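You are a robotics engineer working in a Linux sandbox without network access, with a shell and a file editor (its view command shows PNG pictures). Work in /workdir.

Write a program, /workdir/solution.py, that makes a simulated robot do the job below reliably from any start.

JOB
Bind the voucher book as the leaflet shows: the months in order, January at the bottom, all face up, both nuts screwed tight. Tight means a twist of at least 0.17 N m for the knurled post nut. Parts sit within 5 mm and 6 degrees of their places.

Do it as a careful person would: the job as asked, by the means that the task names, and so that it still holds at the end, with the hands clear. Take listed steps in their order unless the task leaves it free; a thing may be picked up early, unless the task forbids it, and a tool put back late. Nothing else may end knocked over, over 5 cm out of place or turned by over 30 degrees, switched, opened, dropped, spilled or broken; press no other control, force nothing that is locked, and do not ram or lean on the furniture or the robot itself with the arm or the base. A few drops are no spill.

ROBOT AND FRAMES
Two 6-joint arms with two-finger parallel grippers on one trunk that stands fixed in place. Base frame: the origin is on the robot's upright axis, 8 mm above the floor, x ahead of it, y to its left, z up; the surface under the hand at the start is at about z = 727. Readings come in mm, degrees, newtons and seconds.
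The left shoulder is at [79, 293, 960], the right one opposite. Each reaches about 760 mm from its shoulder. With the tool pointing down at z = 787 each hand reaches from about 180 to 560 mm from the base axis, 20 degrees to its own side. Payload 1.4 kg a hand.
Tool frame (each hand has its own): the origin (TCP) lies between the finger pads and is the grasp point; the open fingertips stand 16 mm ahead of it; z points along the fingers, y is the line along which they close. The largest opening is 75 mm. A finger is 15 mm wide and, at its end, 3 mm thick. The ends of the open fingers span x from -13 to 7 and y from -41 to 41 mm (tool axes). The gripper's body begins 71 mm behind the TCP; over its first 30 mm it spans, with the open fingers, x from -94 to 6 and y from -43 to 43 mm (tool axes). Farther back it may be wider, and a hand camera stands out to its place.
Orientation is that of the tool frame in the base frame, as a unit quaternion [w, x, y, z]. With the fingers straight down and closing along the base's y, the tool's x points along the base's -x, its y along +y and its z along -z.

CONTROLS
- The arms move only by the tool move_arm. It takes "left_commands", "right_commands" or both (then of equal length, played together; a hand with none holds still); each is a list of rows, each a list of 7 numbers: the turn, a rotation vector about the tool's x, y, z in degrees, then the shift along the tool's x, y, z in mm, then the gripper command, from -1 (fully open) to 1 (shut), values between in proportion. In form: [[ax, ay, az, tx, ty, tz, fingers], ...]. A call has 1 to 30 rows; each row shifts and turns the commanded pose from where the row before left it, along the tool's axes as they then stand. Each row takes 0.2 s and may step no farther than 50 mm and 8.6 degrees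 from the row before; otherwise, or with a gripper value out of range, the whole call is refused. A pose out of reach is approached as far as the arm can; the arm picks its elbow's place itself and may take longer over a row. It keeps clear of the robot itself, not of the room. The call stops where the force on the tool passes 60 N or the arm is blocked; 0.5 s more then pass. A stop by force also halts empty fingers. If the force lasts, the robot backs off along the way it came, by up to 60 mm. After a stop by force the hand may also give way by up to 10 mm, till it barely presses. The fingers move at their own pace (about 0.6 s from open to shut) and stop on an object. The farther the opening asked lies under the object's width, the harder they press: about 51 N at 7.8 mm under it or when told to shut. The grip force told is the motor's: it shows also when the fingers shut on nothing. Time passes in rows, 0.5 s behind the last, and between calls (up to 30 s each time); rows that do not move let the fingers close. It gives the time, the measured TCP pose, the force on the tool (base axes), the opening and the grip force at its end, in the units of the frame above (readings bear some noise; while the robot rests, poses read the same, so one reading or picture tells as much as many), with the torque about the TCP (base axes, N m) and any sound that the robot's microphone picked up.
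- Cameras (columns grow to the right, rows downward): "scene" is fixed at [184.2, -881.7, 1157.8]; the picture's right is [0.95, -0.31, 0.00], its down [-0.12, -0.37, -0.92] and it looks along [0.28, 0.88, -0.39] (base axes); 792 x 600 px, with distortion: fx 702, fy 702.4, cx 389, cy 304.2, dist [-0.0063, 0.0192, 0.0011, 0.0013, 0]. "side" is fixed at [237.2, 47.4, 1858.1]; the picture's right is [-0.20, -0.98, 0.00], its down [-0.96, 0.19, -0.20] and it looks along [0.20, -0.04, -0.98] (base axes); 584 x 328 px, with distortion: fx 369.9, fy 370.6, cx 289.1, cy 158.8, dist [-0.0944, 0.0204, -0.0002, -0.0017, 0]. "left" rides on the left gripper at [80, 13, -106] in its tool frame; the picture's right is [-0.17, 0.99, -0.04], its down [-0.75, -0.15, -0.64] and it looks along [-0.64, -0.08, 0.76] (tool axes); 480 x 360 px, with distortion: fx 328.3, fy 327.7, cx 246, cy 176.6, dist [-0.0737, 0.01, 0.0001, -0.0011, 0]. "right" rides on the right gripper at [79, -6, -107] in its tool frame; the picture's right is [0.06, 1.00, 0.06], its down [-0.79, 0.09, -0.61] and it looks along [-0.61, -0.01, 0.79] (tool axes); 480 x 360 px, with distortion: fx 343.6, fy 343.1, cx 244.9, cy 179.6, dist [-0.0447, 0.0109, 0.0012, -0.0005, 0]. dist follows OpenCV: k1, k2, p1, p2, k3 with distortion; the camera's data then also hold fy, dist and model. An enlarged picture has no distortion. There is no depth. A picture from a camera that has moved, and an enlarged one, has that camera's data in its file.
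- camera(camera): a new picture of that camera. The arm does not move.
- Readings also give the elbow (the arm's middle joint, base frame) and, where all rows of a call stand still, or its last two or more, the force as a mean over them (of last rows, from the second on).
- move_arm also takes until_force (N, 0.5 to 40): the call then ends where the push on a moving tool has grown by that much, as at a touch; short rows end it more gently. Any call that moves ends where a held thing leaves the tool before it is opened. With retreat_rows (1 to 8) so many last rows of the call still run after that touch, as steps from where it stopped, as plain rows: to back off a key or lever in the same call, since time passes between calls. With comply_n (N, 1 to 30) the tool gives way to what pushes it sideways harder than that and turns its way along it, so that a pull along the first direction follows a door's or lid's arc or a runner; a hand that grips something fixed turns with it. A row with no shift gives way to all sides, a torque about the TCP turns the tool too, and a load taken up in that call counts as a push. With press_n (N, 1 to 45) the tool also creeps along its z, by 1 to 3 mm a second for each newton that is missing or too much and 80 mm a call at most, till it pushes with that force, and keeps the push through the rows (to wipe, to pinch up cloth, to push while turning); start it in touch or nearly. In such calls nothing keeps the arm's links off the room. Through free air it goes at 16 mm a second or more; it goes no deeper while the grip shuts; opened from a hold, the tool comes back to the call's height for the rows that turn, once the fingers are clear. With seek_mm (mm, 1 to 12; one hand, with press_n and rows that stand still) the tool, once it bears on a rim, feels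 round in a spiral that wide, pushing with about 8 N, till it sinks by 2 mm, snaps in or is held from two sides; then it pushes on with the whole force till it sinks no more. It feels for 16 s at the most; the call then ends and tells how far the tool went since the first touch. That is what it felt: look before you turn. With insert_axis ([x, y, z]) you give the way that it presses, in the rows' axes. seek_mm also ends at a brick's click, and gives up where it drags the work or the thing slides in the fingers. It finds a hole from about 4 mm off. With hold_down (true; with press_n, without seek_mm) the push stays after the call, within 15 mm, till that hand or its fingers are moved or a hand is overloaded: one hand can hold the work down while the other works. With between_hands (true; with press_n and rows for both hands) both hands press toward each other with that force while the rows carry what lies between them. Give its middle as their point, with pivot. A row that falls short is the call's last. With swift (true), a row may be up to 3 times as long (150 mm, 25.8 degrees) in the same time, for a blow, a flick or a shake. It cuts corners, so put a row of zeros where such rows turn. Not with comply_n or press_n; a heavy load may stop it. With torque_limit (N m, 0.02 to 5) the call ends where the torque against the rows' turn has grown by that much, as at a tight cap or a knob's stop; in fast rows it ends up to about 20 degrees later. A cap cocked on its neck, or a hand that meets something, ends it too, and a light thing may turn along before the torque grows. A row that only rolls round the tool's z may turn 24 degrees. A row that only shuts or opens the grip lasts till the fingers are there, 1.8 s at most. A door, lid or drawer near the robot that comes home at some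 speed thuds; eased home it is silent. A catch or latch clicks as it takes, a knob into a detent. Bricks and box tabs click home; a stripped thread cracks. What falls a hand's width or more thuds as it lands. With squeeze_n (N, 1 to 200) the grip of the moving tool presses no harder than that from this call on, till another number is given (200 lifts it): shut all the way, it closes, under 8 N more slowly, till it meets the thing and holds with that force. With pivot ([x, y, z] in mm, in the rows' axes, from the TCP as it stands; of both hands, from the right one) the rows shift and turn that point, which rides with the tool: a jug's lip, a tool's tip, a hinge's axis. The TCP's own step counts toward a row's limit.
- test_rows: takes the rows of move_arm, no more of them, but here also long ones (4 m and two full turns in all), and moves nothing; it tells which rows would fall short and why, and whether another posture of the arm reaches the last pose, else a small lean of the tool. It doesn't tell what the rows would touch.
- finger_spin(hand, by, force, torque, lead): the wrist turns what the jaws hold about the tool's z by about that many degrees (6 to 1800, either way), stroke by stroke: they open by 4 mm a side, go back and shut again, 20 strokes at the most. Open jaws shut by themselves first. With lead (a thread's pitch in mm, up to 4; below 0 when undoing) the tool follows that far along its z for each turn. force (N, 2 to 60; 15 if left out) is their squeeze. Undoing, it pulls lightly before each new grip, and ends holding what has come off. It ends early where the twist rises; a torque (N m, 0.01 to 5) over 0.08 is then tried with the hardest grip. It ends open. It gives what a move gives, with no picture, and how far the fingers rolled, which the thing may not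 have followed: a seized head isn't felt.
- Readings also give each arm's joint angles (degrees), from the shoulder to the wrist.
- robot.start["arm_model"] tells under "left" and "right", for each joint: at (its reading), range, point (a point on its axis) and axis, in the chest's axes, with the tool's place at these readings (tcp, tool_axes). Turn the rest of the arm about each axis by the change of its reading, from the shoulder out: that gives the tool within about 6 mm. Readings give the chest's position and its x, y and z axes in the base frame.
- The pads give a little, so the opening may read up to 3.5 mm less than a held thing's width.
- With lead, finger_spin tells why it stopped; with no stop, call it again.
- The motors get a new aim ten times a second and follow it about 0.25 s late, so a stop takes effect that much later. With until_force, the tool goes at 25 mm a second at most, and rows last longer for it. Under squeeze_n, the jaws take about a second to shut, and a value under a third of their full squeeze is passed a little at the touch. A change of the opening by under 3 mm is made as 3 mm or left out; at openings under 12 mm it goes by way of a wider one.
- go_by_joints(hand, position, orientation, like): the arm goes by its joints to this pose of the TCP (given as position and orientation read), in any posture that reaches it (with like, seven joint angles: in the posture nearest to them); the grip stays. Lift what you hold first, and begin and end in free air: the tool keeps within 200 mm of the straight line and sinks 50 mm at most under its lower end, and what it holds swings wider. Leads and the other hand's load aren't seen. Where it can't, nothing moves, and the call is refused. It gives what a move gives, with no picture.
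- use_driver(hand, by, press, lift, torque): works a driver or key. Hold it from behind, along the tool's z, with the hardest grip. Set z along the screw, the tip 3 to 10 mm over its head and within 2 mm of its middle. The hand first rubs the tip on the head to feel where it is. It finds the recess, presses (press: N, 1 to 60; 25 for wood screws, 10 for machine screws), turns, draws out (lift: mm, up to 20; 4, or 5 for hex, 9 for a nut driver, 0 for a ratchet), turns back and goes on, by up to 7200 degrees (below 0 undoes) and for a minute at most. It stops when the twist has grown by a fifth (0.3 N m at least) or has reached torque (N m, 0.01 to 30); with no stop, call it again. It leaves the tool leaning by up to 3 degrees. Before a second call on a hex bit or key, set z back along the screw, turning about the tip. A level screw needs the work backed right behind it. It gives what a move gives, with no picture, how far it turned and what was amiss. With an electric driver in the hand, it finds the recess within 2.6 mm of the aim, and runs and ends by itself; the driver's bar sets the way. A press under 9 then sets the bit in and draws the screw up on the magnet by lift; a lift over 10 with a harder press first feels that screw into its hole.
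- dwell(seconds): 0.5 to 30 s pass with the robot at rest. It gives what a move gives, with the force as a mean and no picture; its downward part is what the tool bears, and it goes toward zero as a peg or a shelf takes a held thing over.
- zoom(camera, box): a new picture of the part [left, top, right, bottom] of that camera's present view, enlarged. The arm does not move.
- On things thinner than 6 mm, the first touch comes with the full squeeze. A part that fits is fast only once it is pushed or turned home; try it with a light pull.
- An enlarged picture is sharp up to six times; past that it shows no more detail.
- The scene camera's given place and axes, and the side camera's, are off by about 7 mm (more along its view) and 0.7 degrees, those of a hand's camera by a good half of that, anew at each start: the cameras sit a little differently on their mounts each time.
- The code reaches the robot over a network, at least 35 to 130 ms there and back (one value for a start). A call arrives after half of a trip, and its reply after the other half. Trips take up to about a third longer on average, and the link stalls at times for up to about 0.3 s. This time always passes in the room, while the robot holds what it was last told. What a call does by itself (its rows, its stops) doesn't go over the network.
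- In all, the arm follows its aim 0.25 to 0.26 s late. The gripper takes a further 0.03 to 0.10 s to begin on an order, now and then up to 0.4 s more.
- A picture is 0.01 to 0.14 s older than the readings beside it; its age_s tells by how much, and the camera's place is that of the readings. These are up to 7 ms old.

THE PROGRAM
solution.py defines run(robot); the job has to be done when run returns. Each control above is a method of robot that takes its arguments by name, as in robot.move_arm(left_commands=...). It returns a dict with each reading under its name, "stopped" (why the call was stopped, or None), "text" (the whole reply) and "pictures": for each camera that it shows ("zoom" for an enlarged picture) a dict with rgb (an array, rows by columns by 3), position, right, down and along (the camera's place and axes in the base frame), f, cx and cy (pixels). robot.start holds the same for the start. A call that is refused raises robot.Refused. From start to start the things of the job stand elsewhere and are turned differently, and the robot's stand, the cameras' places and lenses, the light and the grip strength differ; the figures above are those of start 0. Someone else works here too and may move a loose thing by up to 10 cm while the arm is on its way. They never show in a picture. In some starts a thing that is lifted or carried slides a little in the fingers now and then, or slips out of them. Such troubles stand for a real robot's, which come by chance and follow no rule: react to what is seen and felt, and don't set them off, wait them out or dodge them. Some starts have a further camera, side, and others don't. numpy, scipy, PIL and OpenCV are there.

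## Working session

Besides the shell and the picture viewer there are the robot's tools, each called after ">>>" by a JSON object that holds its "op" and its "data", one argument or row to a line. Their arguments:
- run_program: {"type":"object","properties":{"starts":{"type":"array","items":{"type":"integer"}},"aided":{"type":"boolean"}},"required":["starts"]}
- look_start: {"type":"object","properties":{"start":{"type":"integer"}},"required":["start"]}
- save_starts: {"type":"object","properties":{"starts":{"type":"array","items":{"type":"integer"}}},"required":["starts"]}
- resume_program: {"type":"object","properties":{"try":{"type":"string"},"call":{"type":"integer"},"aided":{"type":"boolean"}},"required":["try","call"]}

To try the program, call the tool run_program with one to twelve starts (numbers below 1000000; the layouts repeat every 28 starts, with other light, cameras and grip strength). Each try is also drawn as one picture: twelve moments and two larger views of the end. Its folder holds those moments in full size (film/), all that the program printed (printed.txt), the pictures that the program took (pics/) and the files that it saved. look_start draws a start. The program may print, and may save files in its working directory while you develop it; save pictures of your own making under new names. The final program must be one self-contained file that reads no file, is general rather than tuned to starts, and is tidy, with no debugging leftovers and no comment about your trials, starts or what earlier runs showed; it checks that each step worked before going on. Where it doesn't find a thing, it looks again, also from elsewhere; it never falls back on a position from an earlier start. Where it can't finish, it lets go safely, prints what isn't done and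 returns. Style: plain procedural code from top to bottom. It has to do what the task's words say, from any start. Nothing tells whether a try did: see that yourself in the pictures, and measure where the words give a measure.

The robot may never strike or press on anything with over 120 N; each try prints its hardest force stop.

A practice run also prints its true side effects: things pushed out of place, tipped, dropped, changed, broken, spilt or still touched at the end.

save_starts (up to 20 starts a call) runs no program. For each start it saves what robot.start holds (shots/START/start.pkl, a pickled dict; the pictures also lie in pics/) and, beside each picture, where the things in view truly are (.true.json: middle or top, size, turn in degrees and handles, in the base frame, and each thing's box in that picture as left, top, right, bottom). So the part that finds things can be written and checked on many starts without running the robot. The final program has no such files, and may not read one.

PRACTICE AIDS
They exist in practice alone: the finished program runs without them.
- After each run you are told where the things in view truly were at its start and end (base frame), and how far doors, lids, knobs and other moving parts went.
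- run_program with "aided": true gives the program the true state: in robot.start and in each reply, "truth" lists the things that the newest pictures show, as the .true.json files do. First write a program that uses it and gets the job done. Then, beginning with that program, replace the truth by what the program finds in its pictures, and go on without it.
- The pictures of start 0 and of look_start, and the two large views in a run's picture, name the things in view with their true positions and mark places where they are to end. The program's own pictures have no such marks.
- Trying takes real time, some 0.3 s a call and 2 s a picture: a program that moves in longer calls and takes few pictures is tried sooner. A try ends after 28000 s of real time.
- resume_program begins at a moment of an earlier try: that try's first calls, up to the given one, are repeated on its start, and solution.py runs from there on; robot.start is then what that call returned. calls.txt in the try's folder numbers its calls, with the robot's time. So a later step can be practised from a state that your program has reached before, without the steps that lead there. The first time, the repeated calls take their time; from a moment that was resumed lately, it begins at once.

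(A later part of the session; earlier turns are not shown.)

>>> {"op": "resume_program", "data": {
  "try": "023_start7",
  "call": 839,
  "aided": true
}}

```text
start 7: the program ran to its end; ended at 1829 s after 217 calls; force stops 0; side effects: none; picture: runs/041_start7/film.png
truly, at the start (base frame, mm): voucher book back middle [535.0, 57.0, 791.0], turned -82.0 degrees; january receipt bundle middle [569.0, -100.0, 734.0], turned -85.0 degrees; february receipt bundle middle [709.0, 413.0, 734.0], turned -69.0 degrees; march receipt bundle middle [420.0, -309.0, 734.0], turned -111.0 degrees; april receipt bundle middle [536.0, 267.0, 734.0], turned -83.0 degrees; may receipt bundle middle [682.0, -269.0, 734.0], turned -57.0 degrees; june receipt bundle middle [379.0, 456.0, 734.0], turned -62.0 degrees; july receipt bundle middle [427.0, -116.0, 734.0], turned -73.0 degrees; august receipt bundle middle [623.0, 295.0, 734.0], turned -83.0 degrees; september receipt bundle middle [399.0, 272.0, 734.0], turned -93.0 degrees; october receipt bundle middle [577.0, -302.0, 734.0], turned -81.0 degrees; november receipt bundle middle [536.0, 465.0, 734.0], turned -91.0 degrees; december receipt bundle middle [681.0, -89.0, 734.0], turned -84.0 degrees; voucher book cover middle [632.0, 103.0, 744.0], turned 90.0 degrees; clamp bar middle [710.0, 83.0, 740.0], turned 100.0 degrees; knurled post nut middle [397.0, 13.0, 737.0], turned -75.0 degrees
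truly, at the end (base frame, mm): voucher book back middle [294.0, 113.0, 791.0], turned -122.0 degrees; january receipt bundle middle [295.0, 114.0, 741.0], turned -122.0 degrees; february receipt bundle middle [297.0, 114.0, 749.0], turned -122.0 degrees; march receipt bundle middle [296.0, 111.0, 757.0], turned -121.0 degrees; april receipt bundle middle [294.0, 113.0, 765.0], turned -121.0 degrees; may receipt bundle middle [297.0, 114.0, 772.0], turned -121.0 degrees; june receipt bundle middle [297.0, 112.0, 780.0], turned -121.0 degrees; july receipt bundle middle [294.0, 115.0, 788.0], turned -121.0 degrees; august receipt bundle middle [296.0, 114.0, 796.0], turned -122.0 degrees; september receipt bundle middle [297.0, 111.0, 804.0], turned -122.0 degrees; october receipt bundle middle [295.0, 114.0, 812.0], turned -122.0 degrees; november receipt bundle middle [296.0, 114.0, 819.0], turned -122.0 degrees; december receipt bundle middle [296.0, 113.0, 827.0], turned -122.0 degrees; voucher book cover middle [295.0, 116.0, 833.0], turned -122.0 degrees; clamp bar middle [309.0, 105.0, 839.0], turned 59.0 degrees; knurled post nut middle [472.0, 113.0, 737.0], turned -30.0 degrees
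```

```bash
cd /workdir && ./S | grep -v "CK"; W=120 ./L | sed -n 14,32p
```

```text
SEEN first nut 0.85 [0. 0. 0. -0.69 1.23 -0.75]
LIES 841 841 [397.0, 13.0, 737.0] 0 [25.0, 25.0, 14.0]
GRIP first nut left 23.7 23.3 [-0.07 -0.7 -2.22] 0.0
NUT 0.94 [-0.16 1.09 3.83] [1.02 0.4 0.48]
UPRIGHT True
SEEN first nut 0.73 [-0. 0. -60. -0.02 1.48 0.59]
SEEN first nut 0.68 [0. 0. 0. 2.06 0.52 1.4 ]
LIES 866 858 [457.0, 53.0, 741.0] 167 [25.0, 25.0, 14.0]
GRIP first nut left 23.5 21.4 [-0.95 -0.51 -0.15] 0.0
NUT 0.72 [-0.18 0.33 -6.13] [0.32 0.19 10.44]
UPRIGHT False
SEEN first nut 0.92 [0. -0. -75. -1.62 1.87 -0.54]
LIES 887 887 [469.0, 110.0, 737.0] 0 [25.0, 25.0, 14.0]
GRIP first nut left 24.3 21.9 [-0.91 1.58 -0.75] 0.0
NUT 0.91 [2.11 -0.89 2.37] [-2.26 0.3 1.92]
UPRIGHT True
SEEN first nut 0.65 [0. 0. -75. -2.22 1.07 -2.44]
LIES 908 908 [470.0, 109.0, 737.0] 180 [25.0, 25.0, 14.0]
GRIP first nut left 24.1 21.1 [1.03 0. 1.15] 0.0
NUT 0.79 [-2.63 2.85 2.98] [3.72 1.16 1.35]
UPRIGHT True
SEEN first nut 0.89 [0. 0. -75. -0.07 -1.51 -0.39]
LIES 930 930 [472.0, 111.0, 737.0] 0 [25.0, 25.0, 14.0]
GRIP first nut left 24.3 21.7 [0. 0.12 1.8 ] 0.0
NUT 0.89 [0.81 -0.11 -0.7 ] [-0.76 0.31 5. ]
UPRIGHT True
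SEEN first nut 0.61 [-0. 0. -75. -1.37 4.46 1.68]
LIES 953 953 [470.0, 109.0, 737.0] 180 [25.0, 25.0, 14.0]
GRIP first nut left 24.2 22.1 [0.39 0.38 -1.33] 0.0
NUT 0.71 [-13.29 12.24 19.81] [17.66 3.97 -15.48]
UPRIGHT False
SEEN first nut 0.87 [0. 0. -75. 26.95 3.6 -0.35]
LIES 974 974 [474.0, 139.0, 737.0] 0 [25.0, 25.0, 14.0]
GRIP first nut left 23.8 20.4 [0.68 0.13 1.13] 0.0
NUT 0.89 [-1.78 1.31 -1.28] [2.2 0.24 5.58]
UPRIGHT True
SEEN first nut 0.62 [0. 0. -75. 0.97 -0.38 -2.28]
LIES 995 995 [472.0, 112.0, 737.0] 180 [25.0, 25.0, 14.0]
GRIP first nut left 24.1 21.0 [0.07 -0.16 1.61] 0.0
NUT 0.74 [0.75 -0.11 -4.06] [-0.71 0.27 8.37]
UPRIGHT False
SEEN first nut 0.89 [0. 0. -75. 2.2 0.74 -0.8 ]
LIES 1016 1016 [471.0, 114.0, 737.0] 0 [25.0, 25.0, 14.0]
GRIP first nut left 24.1 21.1 [-0.4 0.27 0.33] 0.0
NUT 0.88 [0.18 0.08 0.04] [-0.11 0.16 4.27]
UPRIGHT True
SEEN first nut 0.69 [0. 0. -75. -1.25 1.66 -2.38]
LIES 1037 1037 [470.0, 110.0, 737.0] 180 [25.0, 25.0, 14.0]
GRIP first nut left 24.2 21.7 [-0.61 0.09 0.22] 0.0
NUT 0.7 [1.13 -0.47 -1.95] [-1.23 0.15 6.25]
UPRIGHT False
 #850 t=1492.8 l n=4 p=[457.7, 57.6, 749.7] F=[-0.2, 0.0, 0.8]  gap=23.2 grip=23.2 
 #851 t=1494.2 l n=3 p=[457.6, 57.7, 749.5] F=[0.33, -0.27, 0.85]  gap=32.2 grip=0.1 
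 #852 t=1495.8 l n=5 p=[457.5, 53.0, 750.6] F=[-3.4, 4.5, 1.5]  gap=32.2 grip=0.0 
 #853 t=1497.4 l n=3 p=[457.3, 55.2, 750.0] F=[0.29, -0.46, 0.69]  gap=23.3 grip=23.6 
 #854 t=1500.3 l n=12 p=[460.5, 62.1, 753.0] F=[-3.4, 1.2, 0.5]  gap=23.3 grip=22.9 
 #855 t=1501.7 l n=3 p=[460.6, 61.3, 753.2] F=[-3.92, 0.83, 0.91]  gap=32.3 grip=0.0 
 #856 t=1504.7 l n=12 p=[457.7, 53.6, 754.8] F=[-2.1, 2.4, 1.0]  gap=32.3 grip=0.1 
 #857 t=1506.2 l n=3 p=[457.0, 54.3, 753.5] F=[-0.4, 0.35, 0.18]  gap=23.0 grip=22.6 
 #858 t=1509.2 l n=12 p=[459.3, 62.3, 751.3] F=[-4.1, 0.9, 0.7]  gap=23.0 grip=22.9 
 #859 t=1510.5 l n=3 p=[458.6, 61.8, 750.0] F=[-0.57, 0.22, -0.51]  gap=39.0 grip=0.1 
 #860 t=1511.5 l n=2 p=[458.8, 62.0, 779.3] F=[-0.5, 0.7, -1.3]  gap=39.0 grip=0.0 
 #861 t=1515.7 l n=18 p=[455.4, 54.6, 808.2] F=[-2.8, 1.5, 0.5]  gap=75.0 grip=0.1 
 #863 t=1519.7 l n=15 p=[437.4, 56.4, 906.9] F=[-1.1, 0.9, -0.1]  gap=75.0 grip=0.0 
SEEN first nut 0.73 [ -0. 0. -60. -0.02 1.48 0.59]
 #865 t=1521.9 l n=6 p=[449.2, 43.0, 808.8] F=[-1.4, 0.9, 0.9]  gap=75.0 grip=0.1 
SEEN first nut 0.68 [0. 0. 0. 2.06 0.52 1.4 ]
LIES 866 858 [457.0, 53.0, 741.0] 167 [25.0, 25.0, 14.0]
CK 866 1 34
 #867 t=1525.7 l n=15 p=[457.0, 57.5, 785.4] F=[1.4, -0.7, 0.4]  gap=38.7 grip=0.0 
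```

```bash
cd /workdir && wc -l src/*.py && cat src/a_head.py src/b_motion.py src/c_vision.py
```

```text
  188 src/a_head.py
   85 src/b_motion.py
  271 src/c_vision.py
  137 src/d_survey.py
   95 src/e_parts.py
  106 src/f_room.py
  268 src/g_plan.py
  121 src/h_look.py
  248 src/i_act.py
  146 src/ii_nuts.py
  107 src/j_run.py
 1772 total
"""Binds the voucher book: twelve bundles in month order, cover, clamp bar, two nuts.

Units are mm and degrees; poses are 4 x 4 matrices. A part's frame lies in the middle
of its top face, with x along it (toward the tab) and y toward its holes. A "read" pose
of a tool is what the motors tell, a "true" pose is corrected by the calibration.
"""
import functools
import itertools
import math

import cv2
import numpy as np
from scipy.optimize import least_squares, linear_sum_assignment
from scipy.spatial.transform import Rotation

HANDS = ("left", "right")
SIDE = {"left": 1, "right": -1}
BINDER = "left"
MONTHS = ("January", "February", "March", "April", "May", "June", "July", "August",
          "September", "October", "November", "December")
NUTS = ("first nut", "second nut")
LAYERS = MONTHS + ("cover", "bar")
ORDER = LAYERS + NUTS
UP = np.array([0.0, 0.0, 1.0])
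HALF_TURN = np.diag([-1.0, -1.0, 1.0, 1.0])

# The parts at their nominal size; the common scale is measured.
SIZE = {"bundle": (125, 56, 8), "cover": (132, 58, 4), "bar": (116, 16, 8),
        "back": (155, 72, 7), "nut": (25, 25, 14), "rack": (92, 115, 12)}
HOLES = {"bundle": [(-40, 18), (40, 18)], "cover": [(-40, 18), (40, 18)],
         "bar": [(-40, 0), (40, 0)], "back": [], "nut": [(0, 0)]}
BORE = 3.8
RAIL_WIDTH = 10
POSTS = np.array([[-40.0, 18.0, 115.5], [40.0, 18.0, 115.5]])
QUARTER_HUES = (222, 140, 52, 342)

# The arm.
UPPER_ARM, FOREARM, WRIST_LINK = 264.0, 252.2, 74.0
WRIST = np.array([-44.0, 0.0, -166.3])
USUAL_GIVE = np.array([0, 0.04, 0.02, 0.45, 1.1, 0])
FULL_OPENING = 75.0
LIFT = 32.0
MOST_SURVEYS = 3
LEAD, STROKE, TWIST = 1.0, 180, 0.45
SQUEEZE = {"bundle": 5, "cover": 12, "bar": 30, "nut": 25, "back": 200}
BITE = {"bundle": 2.5, "cover": 4.5, "bar": 9, "nut": 9, "back": 9}
DIG = {"bundle": 3.5, "cover": 3.5, "bar": 2, "nut": 0, "back": 0}


# ---------------------------------------------------------------- geometry

def frame(rotation=None, position=(0, 0, 0)):
    pose = np.eye(4)
    if rotation is not None:
        pose[:3, :3] = rotation
    pose[:3, 3] = position
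    return pose


def rot(x=0.0, y=0.0, z=0.0):
    return cv2.Rodrigues(np.radians([float(x), float(y), float(z)]))[0]


def rotvec(pose):
    return np.degrees(cv2.Rodrigues(pose[:3, :3])[0].ravel())


def inv(pose):
    return frame(pose[:3, :3].T, -pose[:3, :3].T @ pose[:3, 3])


def difference(pose, other):
    """The turn and the shift that lead from pose to other, in the axes of pose."""
    step = inv(pose) @ other
    return np.r_[rotvec(step), step[:3, 3]]


def apply(pose, points):
    return np.asarray(points, float) @ pose[:3, :3].T + pose[:3, 3]


def shifted(pose, step):
    return frame(pose[:3, :3], pose[:3, 3] + step)


def norm(vectors):
    return np.linalg.norm(vectors, axis=-1)


def bearing(vector):
    return math.degrees(math.atan2(vector[1], vector[0]))


def wrap(angle):
    return (angle + 180) % 360 - 180


def tilt(pose):
    return math.degrees(math.acos(min(1.0, pose[2, 2])))


def levelled(pose, z):
    return frame(rot(z=bearing(pose[:3, 0])), (pose[0, 3], pose[1, 3], z))


def resting(w, kind):
    """The height of the top face of a part that lies on the table."""
    return w["table"] + SIZE[kind][2] * w["scale"]


def hole_points(w, kind, depth=0.0):
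    return np.array([(x, y, -depth * SIZE[kind][2]) for x, y in HOLES[kind]]) * w["scale"]


def corners(kind, scale):
    length, width, _ = SIZE[kind]
    return np.array([[1, 1, 0], [1, -1, 0], [-1, -1, 0], [-1, 1, 0]]) * [length, width, 0] * scale / 2


# ---------------------------------------------------------------- kinematics

def hinge(axis, angle, position=(0, 0, 0)):
    c, s = math.cos(math.radians(angle)), math.sin(math.radians(angle))
    x, y, z = position
    if axis == "z":
        return np.array([[c, -s, 0, x], [s, c, 0, y], [0, 0, 1, z], [0, 0, 0, 1]])
    return np.array([[c, 0, s, x], [0, 1, 0, y], [-s, 0, c, z], [0, 0, 0, 1]])


def links(arm, q):
    """The frames of the six links and of the tool at the joint angles q."""
    steps = (hinge("z", q[0], arm["base"]), hinge("y", -q[1], (20, 0, 0)),
             hinge("y", q[2], (UPPER_ARM, 0, 0)), hinge("y", q[3], (FOREARM, 0, 0)),
             hinge("z", q[4], (WRIST_LINK, 0, 0)), hinge("y", 90) @ hinge("z", q[5]),
             hinge("z", 0, -WRIST))
    return list(itertools.accumulate(steps, np.matmul))


def joints(arm, pose):
    """The joint angles of a read pose, and the mm by which the arm could still stretch."""
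    x, y, z = pose[:3, :3] @ WRIST + pose[:3, 3] - arm["base"]
    azimuth = math.atan2(y, x)
    local = hinge("z", -math.degrees(azimuth)) @ pose
    sideways = math.asin(max(-1.0, min(1.0, local[1, 2])))
    dip = math.atan2(-local[2, 2], local[0, 2])
    out, up = math.hypot(x, y) - 20 - WRIST_LINK * math.cos(dip), z + WRIST_LINK * math.sin(dip)
    span = math.hypot(out, up)
    cosine = (span ** 2 - UPPER_ARM ** 2 - FOREARM ** 2) / (2 * UPPER_ARM * FOREARM)
    bend = math.acos(max(-1.0, min(1.0, cosine)))
    rise = math.atan2(up, out) + math.atan2(FOREARM * math.sin(bend), UPPER_ARM + FOREARM * math.cos(bend))
    across = (-math.sin(dip), 0, -math.cos(dip))
    roll = math.atan2(-local[:3, 1] @ across, local[:3, 0] @ across)
    return np.degrees([azimuth, rise, bend, dip + rise - bend, sideways, roll]), UPPER_ARM + FOREARM - span


def joint_errors(arm, q):
    """Offsets of the joints plus their give under the weight of the arm."""
    chain = links(arm, q)
    loads = [14.4 * apply(chain[1], (132, 0, 0)), 9.6 * apply(chain[2], (125, 0, 25)),
             4.6 * apply(chain[3], (55, 0, 50)), 3.9 * chain[4][:3, 3], 6.9 * apply(chain[6], (-38, 0, -90))]
    torque = np.zeros(6)
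    for j, axis, weight in ((1, -chain[1][:3, 1], 39.4), (2, chain[2][:3, 1], 25.0),
                            (3, chain[3][:3, 1], 15.4), (4, chain[4][:3, 2], 10.8)):
        moment = (sum(loads[j - 1:]) - weight * chain[j][:3, 3]) / 1000
        torque[j] = axis[1] * moment[0] - axis[0] * moment[1]
    return arm["offset"] + arm["give"] * torque


def to_true(arm, read):
    q = joints(arm, read)[0]
    return links(arm, q + joint_errors(arm, q))[6] @ inv(links(arm, q)[6]) @ read @ arm["flange"]


def to_read(arm, true):
    goal = joints(arm, true @ inv(arm["flange"]))[0]
    q = goal - joint_errors(arm, goal)
    return links(arm, goal - joint_errors(arm, q))[6]


def slack(arm, true):
    """How far (mm or degrees) a true pose lies inside the reach and the joints' ranges."""
    q, stretch = joints(arm, true @ inv(arm["flange"]))
    if stretch <= 0:
        return stretch - 2
    q = q - arm["usual_error"]
    return min(stretch - 2, q[2] - 9, 140 - q[2], 100 - q[3], 86 - abs(q[4]), 116.5 - abs(q[5]), q[1] + 25)


# ---------------------------------------------------------------- moving

def read_pose(reply, hand):
    s, x, y, z = reply[hand + "_orientation"]
    return frame(Rotation.from_quat([x, y, z, s]).as_matrix(), reply[hand + "_position"])


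def here(w, hand):
    return to_true(w[hand], read_pose(w["reply"], hand))


def aimed(w, hand):
    return to_true(w[hand], w[hand]["aim"])


def opening(w, hand):
    return w["reply"][hand + "_opening"]


def tool_pose(position, heading, pitch=0.0, lean=0.0):
    """Fingers down, tool x toward heading; pitch tips the fingers toward tool x, lean sideways."""
    return frame(rot(z=heading) @ rot(x=180 + lean) @ rot(y=pitch), position)


def line(start, end, step=40.0, angle=7.0):
    turn, shift = rotvec(inv(start) @ end), end[:3, 3] - start[:3, 3]
    count = max(1, math.ceil(norm(shift) / step), math.ceil(norm(turn) / angle))
    return [frame(start[:3, :3] @ rot(*turn * k / count), start[:3, 3] + shift * k / count)
            for k in range(1, count + 1)]


def swing(arm, start, end, step=35.0):
    """True poses from start to end with all joints turning evenly."""
    first, last = (joints(arm, pose @ inv(arm["flange"]))[0] for pose in (start, end))
    count = len(line(start, end, step))
    while True:
        poses = [links(arm, first + (last - first) * k / count)[6] @ arm["flange"] for k in range(count + 1)]
        if all(len(line(a, b, step)) == 1 for a, b in zip(poses, poses[1:])):
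            return poses[1:]
        count += 1 + count // 6


def follow(w, hand, poses, gap=None, **options):
    """Leads the tool through true poses, with the fingers told to stand gap mm apart.

    Tells whether it ended at a force or torque that was asked for; any other stop raises.
    """
    arm = w[hand]
    if gap is not None:
        arm["gap"] = gap
    aims, start = [arm["aim"]], aimed(w, hand)
    for pose in poses:
        aim = arm["aim"] if np.array_equal(pose, start) else to_read(arm, pose)
        aims += line(aims[-1], aim, 48, 25 if options.get("swift") else 8.4)
    for first in range(0, len(aims) - 1, 30):
        chunk = aims[first:first + 31]
        rows = [[*difference(a, b).round(6).tolist(), float(1 - 2 * arm["gap"] / FULL_OPENING)] for a, b in zip(chunk, chunk[1:])]
        w["reply"] = w["robot"].move_arm(**{hand + "_commands": rows}, **options)
        arm["aim"], stopped = chunk[-1], w["reply"]["stopped"]
        if stopped or "out of reach" in w["reply"]["text"]:
            arm["aim"] = read_pose(w["reply"], hand)
        if stopped and ("until_force" in options or "torque_limit" in options):
            return True
        if stopped:
            raise RuntimeError(stopped)
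        if arm["load"] and not holds(w, hand, arm["load"]):
            raise RuntimeError(f"{arm['load']} slipped")
    return False


def fingers(w, hand, gap, **options):
    follow(w, hand, [aimed(w, hand)] * 3, gap, **options)


def straight(w, hand, goal, step=30.0, gap=None, **options):
    follow(w, hand, line(aimed(w, hand), goal, step), gap, **options)


def trim(w, hand, share=0.6, axes=(1, 1, 1)):
    """Takes over a share of how far the free tool rests from its aim, so that the next move makes up for it."""
    aim, read = w[hand]["aim"], read_pose(w["reply"], hand)
    turn = share * min(axes) * rotvec(inv(aim) @ read)
    w[hand]["aim"] = shifted(aim @ frame(rot(*turn)), share * (read - aim)[:3, 3] * axes)


# ---------------------------------------------------------------- pictures

def given_camera(picture):
    axes = np.array([picture["right"], picture["down"], picture["along"]]).T
    return frame(Rotation.from_matrix(axes).as_matrix(), picture["position"])


def pixels(picture, points):
    """Projects points that are given in the camera's frame."""
    depth = np.maximum(points[..., 2], 1.0)
    x, y = points[..., 0] / depth, points[..., 1] / depth
    k1, k2, p1, p2, k3 = picture.get("dist", np.zeros(5))
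    rr = np.minimum(x * x + y * y, 2.0)
    gain = 1 + rr * (k1 + rr * (k2 + rr * k3)) + np.clip(2 * (p1 * y + p2 * x), -0.1, 0.1)
    return np.stack([picture["f"] * (x * gain + p2 * rr) + picture["cx"],
                     picture.get("fy", picture["f"]) * (y * gain + p1 * rr) + picture["cy"]], -1)


def project(picture, points):
    return pixels(picture, apply(inv(picture["camera"]), points))


def sample(image, places):
    flat = np.clip(places, -9, 9999).astype(np.float32).reshape(len(places), -1, 2)
    values = cv2.remap(image, flat, None, cv2.INTER_LINEAR, borderMode=cv2.BORDER_REPLICATE)
    return values.reshape(places.shape[:-1] + image.shape[2:])


def free_view(picture, mount, gap):
    """1 where a hand's picture isn't covered by its own gripper."""
    hidden = np.zeros(picture["rgb"].shape[:2], np.uint8)
    finger = np.array([(7, 0, 16), (7, 2, 16), (-5, 0, 16), (7, 0, -62), (7, 19, -48), (7, 20, -62),
                       (-60, 0, -36), (-94, 20, -45)])
    solids = [(finger + (0, gap / 2, 0)) * (1, side, 1) for side in (-1, 1)]
    solids.append(list(itertools.product((6, -94), (-60, 60), (-64, -85))))
    for solid in solids:
        hull = cv2.convexHull(pixels(picture, apply(inv(mount), solid)).round().astype(np.int32))
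        cv2.fillConvexPoly(hidden, hull, 1)
    hidden = cv2.dilate(hidden, np.ones((2 * round(picture["f"] / 110) + 1,) * 2, np.uint8))
    hidden[:3] = hidden[-3:] = hidden[:, :3] = hidden[:, -3:] = 1
    return (1 - hidden).astype(np.float32)


def register(w, picture):
    """Gives a hand's picture its calibrated camera pose and its mask."""
    arm = w[picture["hand"]]
    picture["tool"] = to_true(arm, picture["read"])
    picture["camera"] = picture["tool"] @ arm["mount"]
    picture["free"] = free_view(picture, arm["mount"], picture["gap"])
    return picture


def snap(w, hand, box=None):
    if box is None:
        picture = dict(w["robot"].camera(camera=hand)["pictures"][hand])
    else:
        picture = dict(w["robot"].zoom(camera=hand, box=[int(edge) for edge in box])["pictures"]["zoom"])
    picture.update(hand=hand, gap=opening(w, hand), read=given_camera(picture) @ inv(w[hand]["given_mount"]),
                   tone=np.log(picture["rgb"].astype(np.float32) + 40) * 1.15)
    return register(w, picture)


def nearest(pictures, pose, count=4):
    """The pictures that show the surroundings of a pose best."""
    ring = apply(pose, [(x, y, 0) for x in (-45, 0, 45) for y in (-20, 20)])

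    def worth(picture):
        return sample(picture["free"], project(picture, ring)).mean() / norm(picture["camera"][:3, 3] - pose[:3, 3]) ** 2

    return sorted(pictures, key=worth)[-count:]


def colours(pictures, pose, points):
    """The mean colour at points of a part over the pictures that show them, else NaN."""
    total, count = 0.0, 0.0
    for picture in pictures:
        places = project(picture, apply(pose, points))
        weight = (sample(picture["free"], places) > 0.99)[:, None] / norm(picture["camera"][:3, 3] - pose[:3, 3]) ** 4
        total, count = total + weight * sample(picture["rgb"], places), count + weight
    return total / np.where(count > 0, count, np.nan)


def patch(pictures, pose, scale, xs, ys):
    """The colours seen over a rectangle of a part's top face."""
    points = [(x, y, 0) for x in np.linspace(*xs, 12) for y in np.linspace(*ys, 5)]
    values = colours(pictures, pose, np.array(points) * scale)
    values = values[~np.isnan(values[:, 0])]
    return values if len(values) >= 20 else None


# ---------------------------------------------------------------- finding parts by their outlines

def outline(kind, step=3.0):
    """Points on the edges of a top face, their outward normals, and the edge (0 to 3) or ring they lie on."""
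    a, b = SIZE[kind][0] / 2, SIZE[kind][1] / 2
    sides, rings = ((1, 0), (-1, 0), (0, 1), (0, -1)), [(centre, BORE, -1) for centre in HOLES[kind]]
    if kind == "nut":
        sides, rings = (), [((0, 0), 3.2, -1), ((0, 0), 11.8, 1)]
    rows = []
    for group, (nx, ny) in enumerate(sides):
        half = (b if nx else a) - 2.5
        rows += [(nx * a + ny * t, ny * b + nx * t, 0, nx, ny, 0, group)
                 for t in np.linspace(-half, half, int(2 * half / step) + 2)]
    for group, ((x, y), radius, sense) in enumerate(rings, 4):
        for t in np.linspace(0, 2 * np.pi, max(16, int(9 * radius / step)), endpoint=False):
            c, s = math.cos(t), math.sin(t)
            rows.append((x + radius * c, y + radius * s, 0, sense * c, sense * s, 0, group))
    rows = np.array(rows)
    return rows[:, :3], rows[:, 3:6], rows[:, 6].astype(int)


def edge_map(pictures, grid):
    """Edge directions (as doubled angles) that the pictures show on a level grid."""
    total, count = np.zeros(grid.shape[:2] + (2,), np.float32), np.full(grid.shape[:2], 1e-6, np.float32)
    for picture in pictures:
        coarse = grid[::4, ::4]
        places = project(picture, coarse).astype(np.float32)
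        near = ((200 / norm(coarse - picture["camera"][:3, 3])) ** 4).astype(np.float32)
        rows, columns = np.indices(grid.shape[:2], np.float32) / 4
        places, near = (cv2.remap(m, columns, rows, cv2.INTER_LINEAR) for m in (places, near))
        weight = cv2.erode(sample(picture["free"], places), np.ones((5, 5))) * near
        if not weight.any():
            continue
        top = cv2.GaussianBlur(sample(picture["tone"], places), (0, 0), 0.8)
        gx, gy = cv2.Sobel(top, -1, 1, 0, scale=1 / 8), cv2.Sobel(top, -1, 0, 1, scale=1 / 8)
        xx, yy, xy = (cv2.transform(m, np.ones((1, 3))) for m in (gx * gx, gy * gy, gx * gy))
        total += np.stack([xx - yy, 2 * xy], -1) * (weight / (xx + yy + 0.035 ** 2))[..., None]
        count += weight
    return cv2.GaussianBlur(total / count[..., None], (0, 0), 0.8)


def level_grid(centre, nx, ny, cell):
    xs, ys = (np.arange(-n, n + 1) * cell for n in (nx, ny))
    return np.stack(np.broadcast_arrays(xs[None, :], ys[:, None], 0.0), -1) + centre


def match(edges, points, normals, weights, half):
    """How well edge points, given in cells and at most half from their middle, match at each place of an edge map."""
    at = (points + half).round().astype(int)
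    u, v, _ = normals.T
    template = np.zeros((2 * half + 1, 2 * half + 1, 2), np.float32)
    np.add.at(template, (at[:, 1], at[:, 0]), np.stack([u * u - v * v, 2 * u * v], -1) * weights[:, None])
    return cv2.matchTemplate(edges, template, cv2.TM_CCORR) / np.float32(weights.sum())


def find_tip(picture, guess, scale):
    """The middle of a post's flat tip within 8 mm of the guess and at its height, and the score of the match."""
    eye, cell, half = picture["camera"][:3, 3], 0.16, 90
    away = bearing(guess - eye)
    rows = [(angle, 1.9, 0) for angle in range(0, 360, 10)] + [(angle, 2.9, 2) for angle in range(-90, 91, 6)]
    rows += [(angle, 2.85, depth) for angle in (-90, 90) for depth in range(3, 26)]
    normals = np.array([rot(z=away + angle)[:, 0] for angle, _, _ in rows])
    points = guess + scale * np.array([radius * n - depth * UP for n, (_, radius, depth) in zip(normals, rows)])
    points = eye + (points - eye) * ((guess[2] - eye[2]) / (points[:, 2:] - eye[2]))
    grid = level_grid(guess, half + 50, half + 50, cell)
    scores = match(edge_map([picture], grid), np.clip((points - guess) / cell, -half, half), normals,
                   np.ones(len(rows)), half)
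    i, j = np.unravel_index(scores.argmax(), scores.shape)
    return grid[i + half, j + half], float(scores[i, j])


def search(pictures, kind, scale, centre, reach, yaws=None, most=3):
    """Level poses round centre at which the outline matches best, as (score, pose)."""
    cell = 1.0 if kind == "nut" else 2.0
    if yaws is None:
        yaws = [0] if kind == "nut" else range(-180, 0, 3)
    half = int(math.hypot(*SIZE[kind][:2]) * scale / 2 / cell) + 2
    nx, ny = half + (np.broadcast_to(reach, 2) / cell).astype(int)
    grid = level_grid(centre, 2 * nx, 2 * ny, cell / 2)
    edges = np.ascontiguousarray(edge_map(pictures, grid)[::2, ::2])
    points, normals, groups = outline(kind, cell / 2)
    weights = 1 / np.sqrt(np.bincount(groups)[groups])
    best = np.full((2 * (ny - half) + 1, 2 * (nx - half) + 1), -1, np.float32)
    best_yaw = np.zeros_like(best)
    for yaw in yaws:
        score = match(edges, points @ rot(z=yaw).T * scale / cell, normals @ rot(z=yaw).T, weights, half)
        best_yaw[score > best] = yaw
        best = np.maximum(best, score)
    found = []
    while len(found) < most and best.max() > 0.2:
        i, j = np.unravel_index(best.argmax(), best.shape)
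        found.append((float(best[i, j]), frame(rot(z=best_yaw[i, j]), grid[2 * (i + half), 2 * (j + half)])))
        cv2.circle(best, (int(j), int(i)), int(max(SIZE[kind][1] * 0.7, 12) / cell), 0, -1)
    return found


def edge_offsets(picture, pose, kind, scale, span):
    """For each outline point: pixels to the nearest edge, their change with the pose, and weights."""
    points, normals, groups = outline(kind)
    points = points * scale
    view = inv(picture["camera"]) @ pose
    at = pixels(picture, apply(view, points))
    seen = sample(picture["free"], at) > 0.99
    if seen.sum() < 8:
        return None

    def moved(step):
        return pixels(picture, apply(view, points + step)) - at

    along = moved(0.1 * np.cross(UP, normals))
    along /= norm(along)[:, None] + 1e-9
    across = np.stack([along[:, 1], -along[:, 0]], -1)
    per_mm = picture["f"] / max(view[2, 3], 30)
    width = 0.6 * span * max(per_mm, 1)
    steps = np.linspace(-2.5, 2.5, 41) * max(width, 1.2)
    taps = np.where(groups < 4, 1, 0.3)[:, None, None] * np.linspace(-per_mm, per_mm, 5)[:, None] * along[:, None]
    places = (at[:, None] + steps[:, None] * across[:, None])[:, :, None] + taps[:, None]
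    profile = cv2.GaussianBlur(sample(picture["tone"], places).mean(2), (21, 1), 0.6 / (steps[1] - steps[0]))
    slope = norm(np.gradient(profile, steps, axis=1))
    inner = slope[:, 1:-1]
    peaks = (inner >= slope[:, :-2]) & (inner > slope[:, 2:])
    k = (peaks * inner / (inner + 0.15) * np.exp(-0.5 * (steps[1:-1] / (1.5 * width)) ** 2)).argmax(1)
    before, peak, after = (slope[np.arange(len(k)), k + n] for n in range(3))
    offset = steps[k + 1] + (steps[1] - steps[0]) * np.clip((after - before) / (4 * peak - 2 * before - 2 * after + 1e-9), -1, 1)
    # A side face that is too narrow to resolve draws the edge toward its middle.
    wall = (moved(-UP * SIZE[kind][2] * scale) * across).sum(1) * (((inv(view)[:3, 3] - points) * normals).sum(1) > 0)
    narrow = np.abs(wall) < 2.5
    strength = seen * peaks[np.arange(len(k)), k] * peak ** 2 / (peak ** 2 + 0.03 ** 2)
    motions = [np.radians(np.cross(axis, points)) for axis in np.eye(3)] + list(np.eye(3))
    change = np.stack([(moved(0.01 * motion) * across).sum(1) * 100 for motion in motions], 1)
    return {"offset": offset - 0.4 * wall * narrow, "change": change, "strength": strength, "seen": seen,
            "weight": strength / np.where(narrow, 1 + wall ** 2, 1.5), "group": groups,
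            "width": np.full(len(k), width), "near": np.full(len(k), max(0.8, 0.5 * per_mm))}


def fit(pictures, kind, scale, start, tip=1.0, rise=2.0):
    """Moves a pose onto the edges in the pictures; tip and rise say how far it may tilt and leave its height."""
    turns = (0.05,) * 3 if kind == "nut" else (0.2 if kind == "bar" else tip, tip, 20)
    pose, hold = start, 1 / np.array([*turns, 30, 30, rise], float) ** 2
    loose = 1.0 if len(pictures) == 1 else 1.8
    for span in (4, 3, 2, 1.5 * loose, loose, loose):
        views = [view for view in (edge_offsets(p, pose, kind, scale, span) for p in pictures) if view]
        if not views:
            return {"pose": start, "score": 0.0, "seen": 0.0, "groups": np.zeros(6)}
        e = {key: np.concatenate([view[key] for view in views]) for key in views[0]}
        back = difference(pose, start)
        step = np.zeros(6)
        for _ in range(4):
            weight = e["weight"] / (1 + ((e["offset"] - e["change"] @ step) / (0.7 * e["width"])) ** 2) ** 2
            firmness = e["change"].T @ (e["change"] * weight[:, None])
            step = np.linalg.solve(firmness + np.diag(hold), e["change"].T @ (weight * e["offset"]) + hold * back)
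        pose = pose @ frame(rot(*step[:3]), step[3:])
    good = e["strength"] * (np.abs(e["offset"] - e["change"] @ step) < loose * e["near"])
    return {"pose": pose, "firmness": firmness, "score": good.sum() / e["seen"].sum(),
            "seen": np.any([view["seen"] for view in views], 0).mean(),
            "groups": np.bincount(e["group"], good, 6) / np.maximum(np.bincount(e["group"], e["seen"], 6), 1)}


def print_contrast(pictures, pose, scale):
    """How much darker the month's name is than the blank band between the holes."""
    name, blank = patch(pictures, pose, scale, (-54, -28), (-6, 8)), patch(pictures, pose, scale, (-32, 20), (14, 24))
    return 0.0 if name is None or blank is None else 1 - name.mean() / (blank.mean() + 1)


def month_costs(pictures, pose, scale):
    """How badly a bundle matches each month: the colour tells the quarter, the tab's place the month in it."""
    face = patch(pictures, pose, scale, (36, 58), (-6, 11))
    tabs = [patch(pictures, pose, scale, (65.5, 71), (y - 4, y + 4)) for y in (-18, 0, 18)]
    if face is None or any(tab is None for tab in tabs):
        return np.full(12, 3.0)
    face, tabs = np.log(np.median(face, 0) + 10), np.log(np.array([np.median(tab, 0) for tab in tabs]) + 10)
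    to_chroma = np.array([[1, -0.5, -0.5], [0, 0.866, -0.866]])
    costs = []
    for hue, place in itertools.product(QUARTER_HUES, range(3)):
        bare = np.delete(tabs, place, 0)
        tab, unlike = to_chroma @ (tabs[place] - bare.mean(0)), norm(to_chroma @ (bare[0] - bare[1]))
        off_hue = abs(wrap(bearing(to_chroma @ (tabs[place] + face)) - hue))
        costs.append(off_hue / 40 + min(2.0, (unlike + 0.05) / (norm(tab) + 0.01)))
    return np.array(costs)
```

```bash
cd /workdir && cat src/d_survey.py src/e_parts.py
```

```text
# ---------------------------------------------------------------- calibration

def begin(robot):
    """The state of the job: the arms' calibration and aims, the table, and where the parts are."""
    w = {"robot": robot, "reply": robot.start, "table": robot.start["chest position"][2] - 225, "scale": 1.0,
         "parts": {}, "bound": [], "surveys": 0}
    for hand in HANDS:
        read = read_pose(robot.start, hand)
        mount = inv(read) @ given_camera(robot.start["pictures"][hand])
        x, y, _ = robot.start["arm_model"][hand]["point"][0]
        w[hand] = {"base": np.array([x, y, round(robot.start["chest position"][2])]), "aim": read,
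                   "gap": FULL_OPENING, "given_mount": mount, "mount": mount, "flange": np.eye(4),
                   "offset": np.zeros(6), "give": USUAL_GIVE, "usual_error": np.zeros(6), "load": None,
                   "lens": robot.start["pictures"][hand]}
    return w


def park_pose(w, hand):
    return tool_pose((280, SIDE[hand] * 410, w["table"] + 230), 180 + SIDE[hand] * 20)


def survey_poses(w, hand, nudge=0.0):
    """High poses, clear of the posts, from which a hand's camera covers its side of the table."""
    views = ((340, 450, 205, 95, 15, 0), (500, 450, 190, 95, 20, -15), (420, 330, 230, 150, -4, 0),
             (490, 400, 185, 200, -12, 0), (500, 250, 185, 175, -12, 0), (480, 120, 185, 155, -12, 0),
             (510, 130, 190, 85, 25, -22), (440, 30, 190, 75, 15, -16), (390, 30, 190, 150, -5, 0),
             (420, -70, 195, 245, 38, 12), (450, 90, 190, 255, 20, 0), (590, 110, 200, 258, 25, 22),
             (290, 210, 205, 265, 25, 0), (430, 230, 180, 280, 30, 0), (610, 260, 195, 275, 20, 24),
             (580, 420, 195, 285, 15, 20), (400, 400, 215, 290, 15, 0))
    side = SIDE[hand]
    return [tool_pose((x - abs(nudge), side * (y + nudge), w["table"] + z), side * heading, pitch, side * lean)
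            for x, y, z, heading, pitch, lean in views]


def find_mount(arm, pictures):
    """Corrects the camera's place on the hand from where it sees the open fingertips."""
    grey = np.mean([picture["rgb"].max(2) for picture in pictures], 0).astype(np.float32)
    mount, tips = arm["given_mount"], []
    ys, zs = np.meshgrid(np.arange(22, 56, 0.2), np.arange(-12, 36, 0.2))
    for side in (-1, 1):
        plane = np.stack([np.full_like(ys, 7), side * ys, zs], -1)
        view = sample(grey, pixels(pictures[0], apply(inv(mount), plane)))
        dark = view < (np.percentile(view, 3) + np.percentile(view, 60)) / 2
        _, labels, stats, _ = cv2.connectedComponentsWithStats(dark.astype(np.uint8))
        finger = labels == 1 + (stats[1:, cv2.CC_STAT_AREA] * (stats[1:, cv2.CC_STAT_TOP] == 0)).argmax()
        end = zs[finger].max()
        tips.append(np.array([7, side * ys[finger & (zs > end - 2)].mean(), end]))
    stretch = (pictures[0]["gap"] + 3.3) / norm(tips[1] - tips[0])
    return frame(mount[:3, :3], (7, 0, 15.3) - stretch * (np.mean(tips, 0) - mount[:3, 3]))


def sighting(picture, scale, result):
    """A bundle's pose before a camera, at nominal size, and the weights with which it counts."""
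    view = inv(picture["camera"]) @ result["pose"]
    view[:3, 3] /= scale
    doubt = np.linalg.inv(result["firmness"] + 1e-4 * np.eye(6)) + np.diag([0.3, 0.3, 0.15, 0.7, 0.7, 0.7]) ** 2
    return {"picture": picture, "view": view, "weights": np.linalg.cholesky(np.linalg.inv(doubt)).T}


def sightings_in(w, picture, scales, reach):
    """The bundles that one picture shows, with the camera's pose known only roughly."""
    eye, ray = picture["camera"][:3, 3], picture["camera"][:3, :3] @ (0, -0.15, 1)
    below = eye + ray * (resting(w, "bundle") - eye[2]) / ray[2]
    matches = [(score, scale, pose) for scale in scales
               for score, pose in search([picture], "bundle", scale, below, reach, range(0, 180, 5), 5)]
    found = []
    for _, scale, pose in sorted(matches, key=lambda match: -match[0])[:8]:
        pose = max(pose, pose @ HALF_TURN, key=lambda turned: print_contrast([picture], turned, scale))
        result = fit([picture], "bundle", scale, pose, 6, 25)
        if 0.4 < result["score"] < 0.9:
            result = fit([picture], "bundle", scale, result["pose"], 6, 25)
        if result["score"] > 0.8 and result["seen"] > 0.6 and print_contrast([picture], result["pose"], scale) > 0.2:
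            new = sighting(picture, scale, result)
            if all(norm(new["view"][:3, 3] - other["view"][:3, 3]) > 40 for other in found):
                found.append(new)
    return found


def calibrate(w, sightings):
    """Fits the joints' errors, the table's height and the parts' scale to bundles seen from many poses."""
    spots, owners = [], []
    for seen in sightings:
        pose = seen["picture"]["camera"] @ seen["view"]
        eye = seen["picture"]["camera"][:3, 3]
        ray = pose[:3, 3] - eye
        spot = np.r_[(eye + ray * (w["table"] + 8 - eye[2]) / ray[2])[:2], bearing(pose[:3, 0])]
        same = [k for k, other in enumerate(spots) if norm(other[:2] - spot[:2]) < 45 and abs(wrap(other[2] - spot[2])) < 12]
        owners.append(same[0] if same else len(spots))
        if not same:
            spots.append(spot)
    spread = np.array(([1.0, 0.7, 0.7, 2.0, 2.0, 2.0] + [0.03, 0.03, 0.25, 0.4] + [0.6] * 3 + [0.8] * 3) * 2 + [15, 0.08])
    first_table, cameras = w["table"], {}

    def adopt(x):
        for hand, part in zip(HANDS, (x[:16], x[16:32])):
            w[hand].update(offset=part[:6], give=USUAL_GIVE + np.r_[0, part[6:10], 0],
                           flange=frame(rot(*part[10:13]), part[13:]))
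        w["table"], w["scale"] = first_table + x[32], 1 + x[33]

    def misfit(x):
        adopt(x)
        key = x[:32].tobytes()
        if key not in cameras:
            pictures = [seen["picture"] for seen in sightings]
            cameras[key] = np.array([to_true(w[p["hand"]], p["read"]) @ w[p["hand"]]["mount"] for p in pictures])
        views = np.array([seen["view"] for seen in sightings])
        views[:, :3, 3] *= w["scale"]
        places = np.array([inv(hinge("z", yaw, (px, py, resting(w, "bundle")))) for px, py, yaw in x[34:].reshape(-1, 3)])
        off = places[owners] @ cameras[key] @ views
        errors = np.c_[Rotation.from_matrix(off[:, :3, :3]).as_rotvec(degrees=True), off[:, :3, 3] / w["scale"]]
        return np.r_[(np.array([seen["weights"] for seen in sightings]) @ errors[..., None]).ravel(), x[:34] / spread]

    x = np.r_[np.zeros(34), np.ravel(spots)]
    for loss in ("soft_l1", "cauchy"):
        x = least_squares(misfit, x, loss=loss, f_scale=3, x_scale=np.r_[spread, np.full(3 * len(spots), 5)], max_nfev=25).x
    adopt(x)
    for hand in HANDS:
        w[hand]["usual_error"] = joint_errors(w[hand], np.array([0, 30, 45, 60, 0, 0]))
    return misfit(x)


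def adjust(w, pictures):
    """Calibrates both arms from the survey's pictures, coarsely first."""
    for hand in HANDS:
        w[hand]["mount"] = find_mount(w[hand], [picture for picture in pictures if picture["hand"] == hand])
    for factors, reach, steep in (((0.9, 0.965, 1.035, 1.11), 150, 0.85), ((0.97, 1.03), 170, 0.8), ((1,), 210, 0)):
        sightings = [seen for picture in pictures if -register(w, picture)["camera"][2, 2] > steep
                     for seen in sightings_in(w, picture, w["scale"] * np.array(factors), reach)]
        if len(sightings) < 6:
            return False
        r = calibrate(w, sightings)
        log(len(sightings), np.array([w["table"], w["scale"] * 100, np.median(abs(r)), np.percentile(abs(r), 95)]))
    for picture in pictures:
        register(w, picture)
    return True


# ---------------------------------------------------------------- knowing where the parts are

def kind_of(name):
    return "bundle" if name in MONTHS else name.split()[-1]


def post_contrast(pictures, pose, scale):
    """How clearly two upright posts stand on a back at this pose."""
    contrasts = []
    for picture, post in itertools.product(pictures, POSTS):
        axis = apply(pose, [post * (1, 1, share) * scale for share in np.linspace(0.1, 0.95, 30)])
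        aside = np.cross(UP, axis[0] - picture["camera"][:3, 3])
        places = [project(picture, axis + aside * offset / norm(aside)) for offset in (-6, 0, 6)]
        left, middle, right = (sample(picture["tone"], at) for at in places)
        ridge = np.minimum(norm(middle - left), norm(middle - right)) - norm(left - right)
        contrasts += list(np.clip(ridge, 0, 0.2)[sample(picture["free"], places[1]) > 0.99])
    return np.mean(contrasts) if len(contrasts) > 10 else 0.0


def likeness(pictures, kind, pose, scale):
    """Over 1 where the face at this pose is coloured like such a part, and the right way round."""
    if kind == "bundle":
        return print_contrast(pictures, pose, scale) / 0.2
    areas = {"cover": (((-40, 40), (-22, -3)), ((-32, 32), (5, 25))), "bar": (((-30, 30), (-4, 4)),) * 2,
             "back": (((-65, 65), (-30, 0)), ((-30, 30), (0, 30))), "nut": (((5, 9), (-4, 4)), ((-1, 1), (-1, 1)))}
    patches = [patch(pictures, pose, scale, *area) for area in areas[kind]]
    if patches[0] is None or patches[1] is None:
        return 0.0
    first, second = (np.median(values, 0) + 5 for values in patches)
    if kind == "cover":
        return min(first[1] / second[1] / 2, second[0] / second[1] / 1.25 + first[1] / second[1] / 50)
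    if kind == "back":
        return min(first[0] / first[1], second[0] / second[1]) / 1.3
    if kind == "nut":
        return min(first[0] / first[2] / 1.5, first[0] / second[0] / 1.1)
    return 1.5 * first.min() / first.max()


def candidates(w, pictures, kind, centre, reach, most, yaws=None):
    """Fits of a kind of part round centre whose edges and colours are right, best first."""
    found, scale = [], w["scale"]
    for match_score, pose in search(pictures, kind, scale, centre, reach, yaws, most):
        best = nearest(pictures, pose)
        if yaws is None and kind in ("bundle", "cover"):
            pose = max(pose, pose @ HALF_TURN, key=lambda turned: likeness(best, kind, turned, scale))
        if yaws is None and kind == "back":
            pose = max(pose, pose @ HALF_TURN, key=lambda turned: post_contrast(best, turned, scale))
        result = fit(best, kind, scale, pose, 3 if kind in ("cover", "bar") else 1, 3)
        if 0.3 < result["score"] < 0.75 and kind != "nut":
            tilted = fit(best, kind, scale, fit(best, kind, scale, result["pose"], 8, 10)["pose"], 8, 10)
            result = tilted if tilted["score"] > result["score"] + 0.08 else result
        if result["score"] > 0.55 and result["seen"] > 0.45 and likeness(best, kind, result["pose"], scale) > 1:
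            found.append(dict(result, merit=result["score"] + match_score, pictures=best))
    return sorted(found, key=lambda result: -result["merit"])


def covered(w, parts, point):
    """Whether a point lies over or under one of the parts."""
    return any((np.abs(apply(inv(pose), point)[:2]) < corners(kind_of(name), w["scale"])[0, :2]).all()
               for name, pose in parts.items() if name != "rack")


def find_parts(w, pictures, names):
    """The poses of those of the named parts that the survey's pictures show."""
    parts, scale = {}, w["scale"]

    def anywhere(kind, most, lifts=(0,)):
        found = [result for lift in lifts
                 for result in candidates(w, pictures, kind, (520, 30, resting(w, kind) + lift), (350, 620), most)]
        return sorted((r for r in found if not covered(w, parts, r["pose"][:3, 3])), key=lambda r: -r["merit"])

    on_rack = (0, SIZE["rack"][2] * scale)
    for name, lifts in (("back", (0,)), ("cover", on_rack)):
        if name in names:
            parts.update(zip([name], (result["pose"] for result in anywhere(name, 6, lifts))))
    months, found = [name for name in MONTHS if name in names], anywhere("bundle", 18)
    if months and found:
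        costs = np.array([month_costs(r["pictures"], r["pose"], scale) + 3 * (1.6 - r["merit"]) for r in found])
        costs = np.minimum(costs[:, [MONTHS.index(name) for name in months]], 3)
        log("month costs", costs[linear_sum_assignment(costs)], len(found))
        parts.update({months[j]: found[i]["pose"] for i, j in zip(*linear_sum_assignment(costs)) if costs[i, j] < 3})
    if "bar" in names:
        parts.update(zip(["bar"], (result["pose"] for result in anywhere("bar", 20, on_rack))))
    parts.update(zip([name for name in NUTS if name in names], (result["pose"] for result in anywhere("nut", 8))))
    return parts


def rack_under(w, parts):
    """The pose of the rack, with y away from the robot, from the cover or the bar that lies on it; or None."""
    for name, offset in (("cover", 22), ("bar", -43)):
        if name in parts and parts[name][2, 3] > resting(w, name) + 6:
            pose = levelled(parts[name], resting(w, "rack"))
            return (pose if pose[0, 1] > 0 else pose @ HALF_TURN) @ frame(None, (0, offset * w["scale"], 0))
    return None
```

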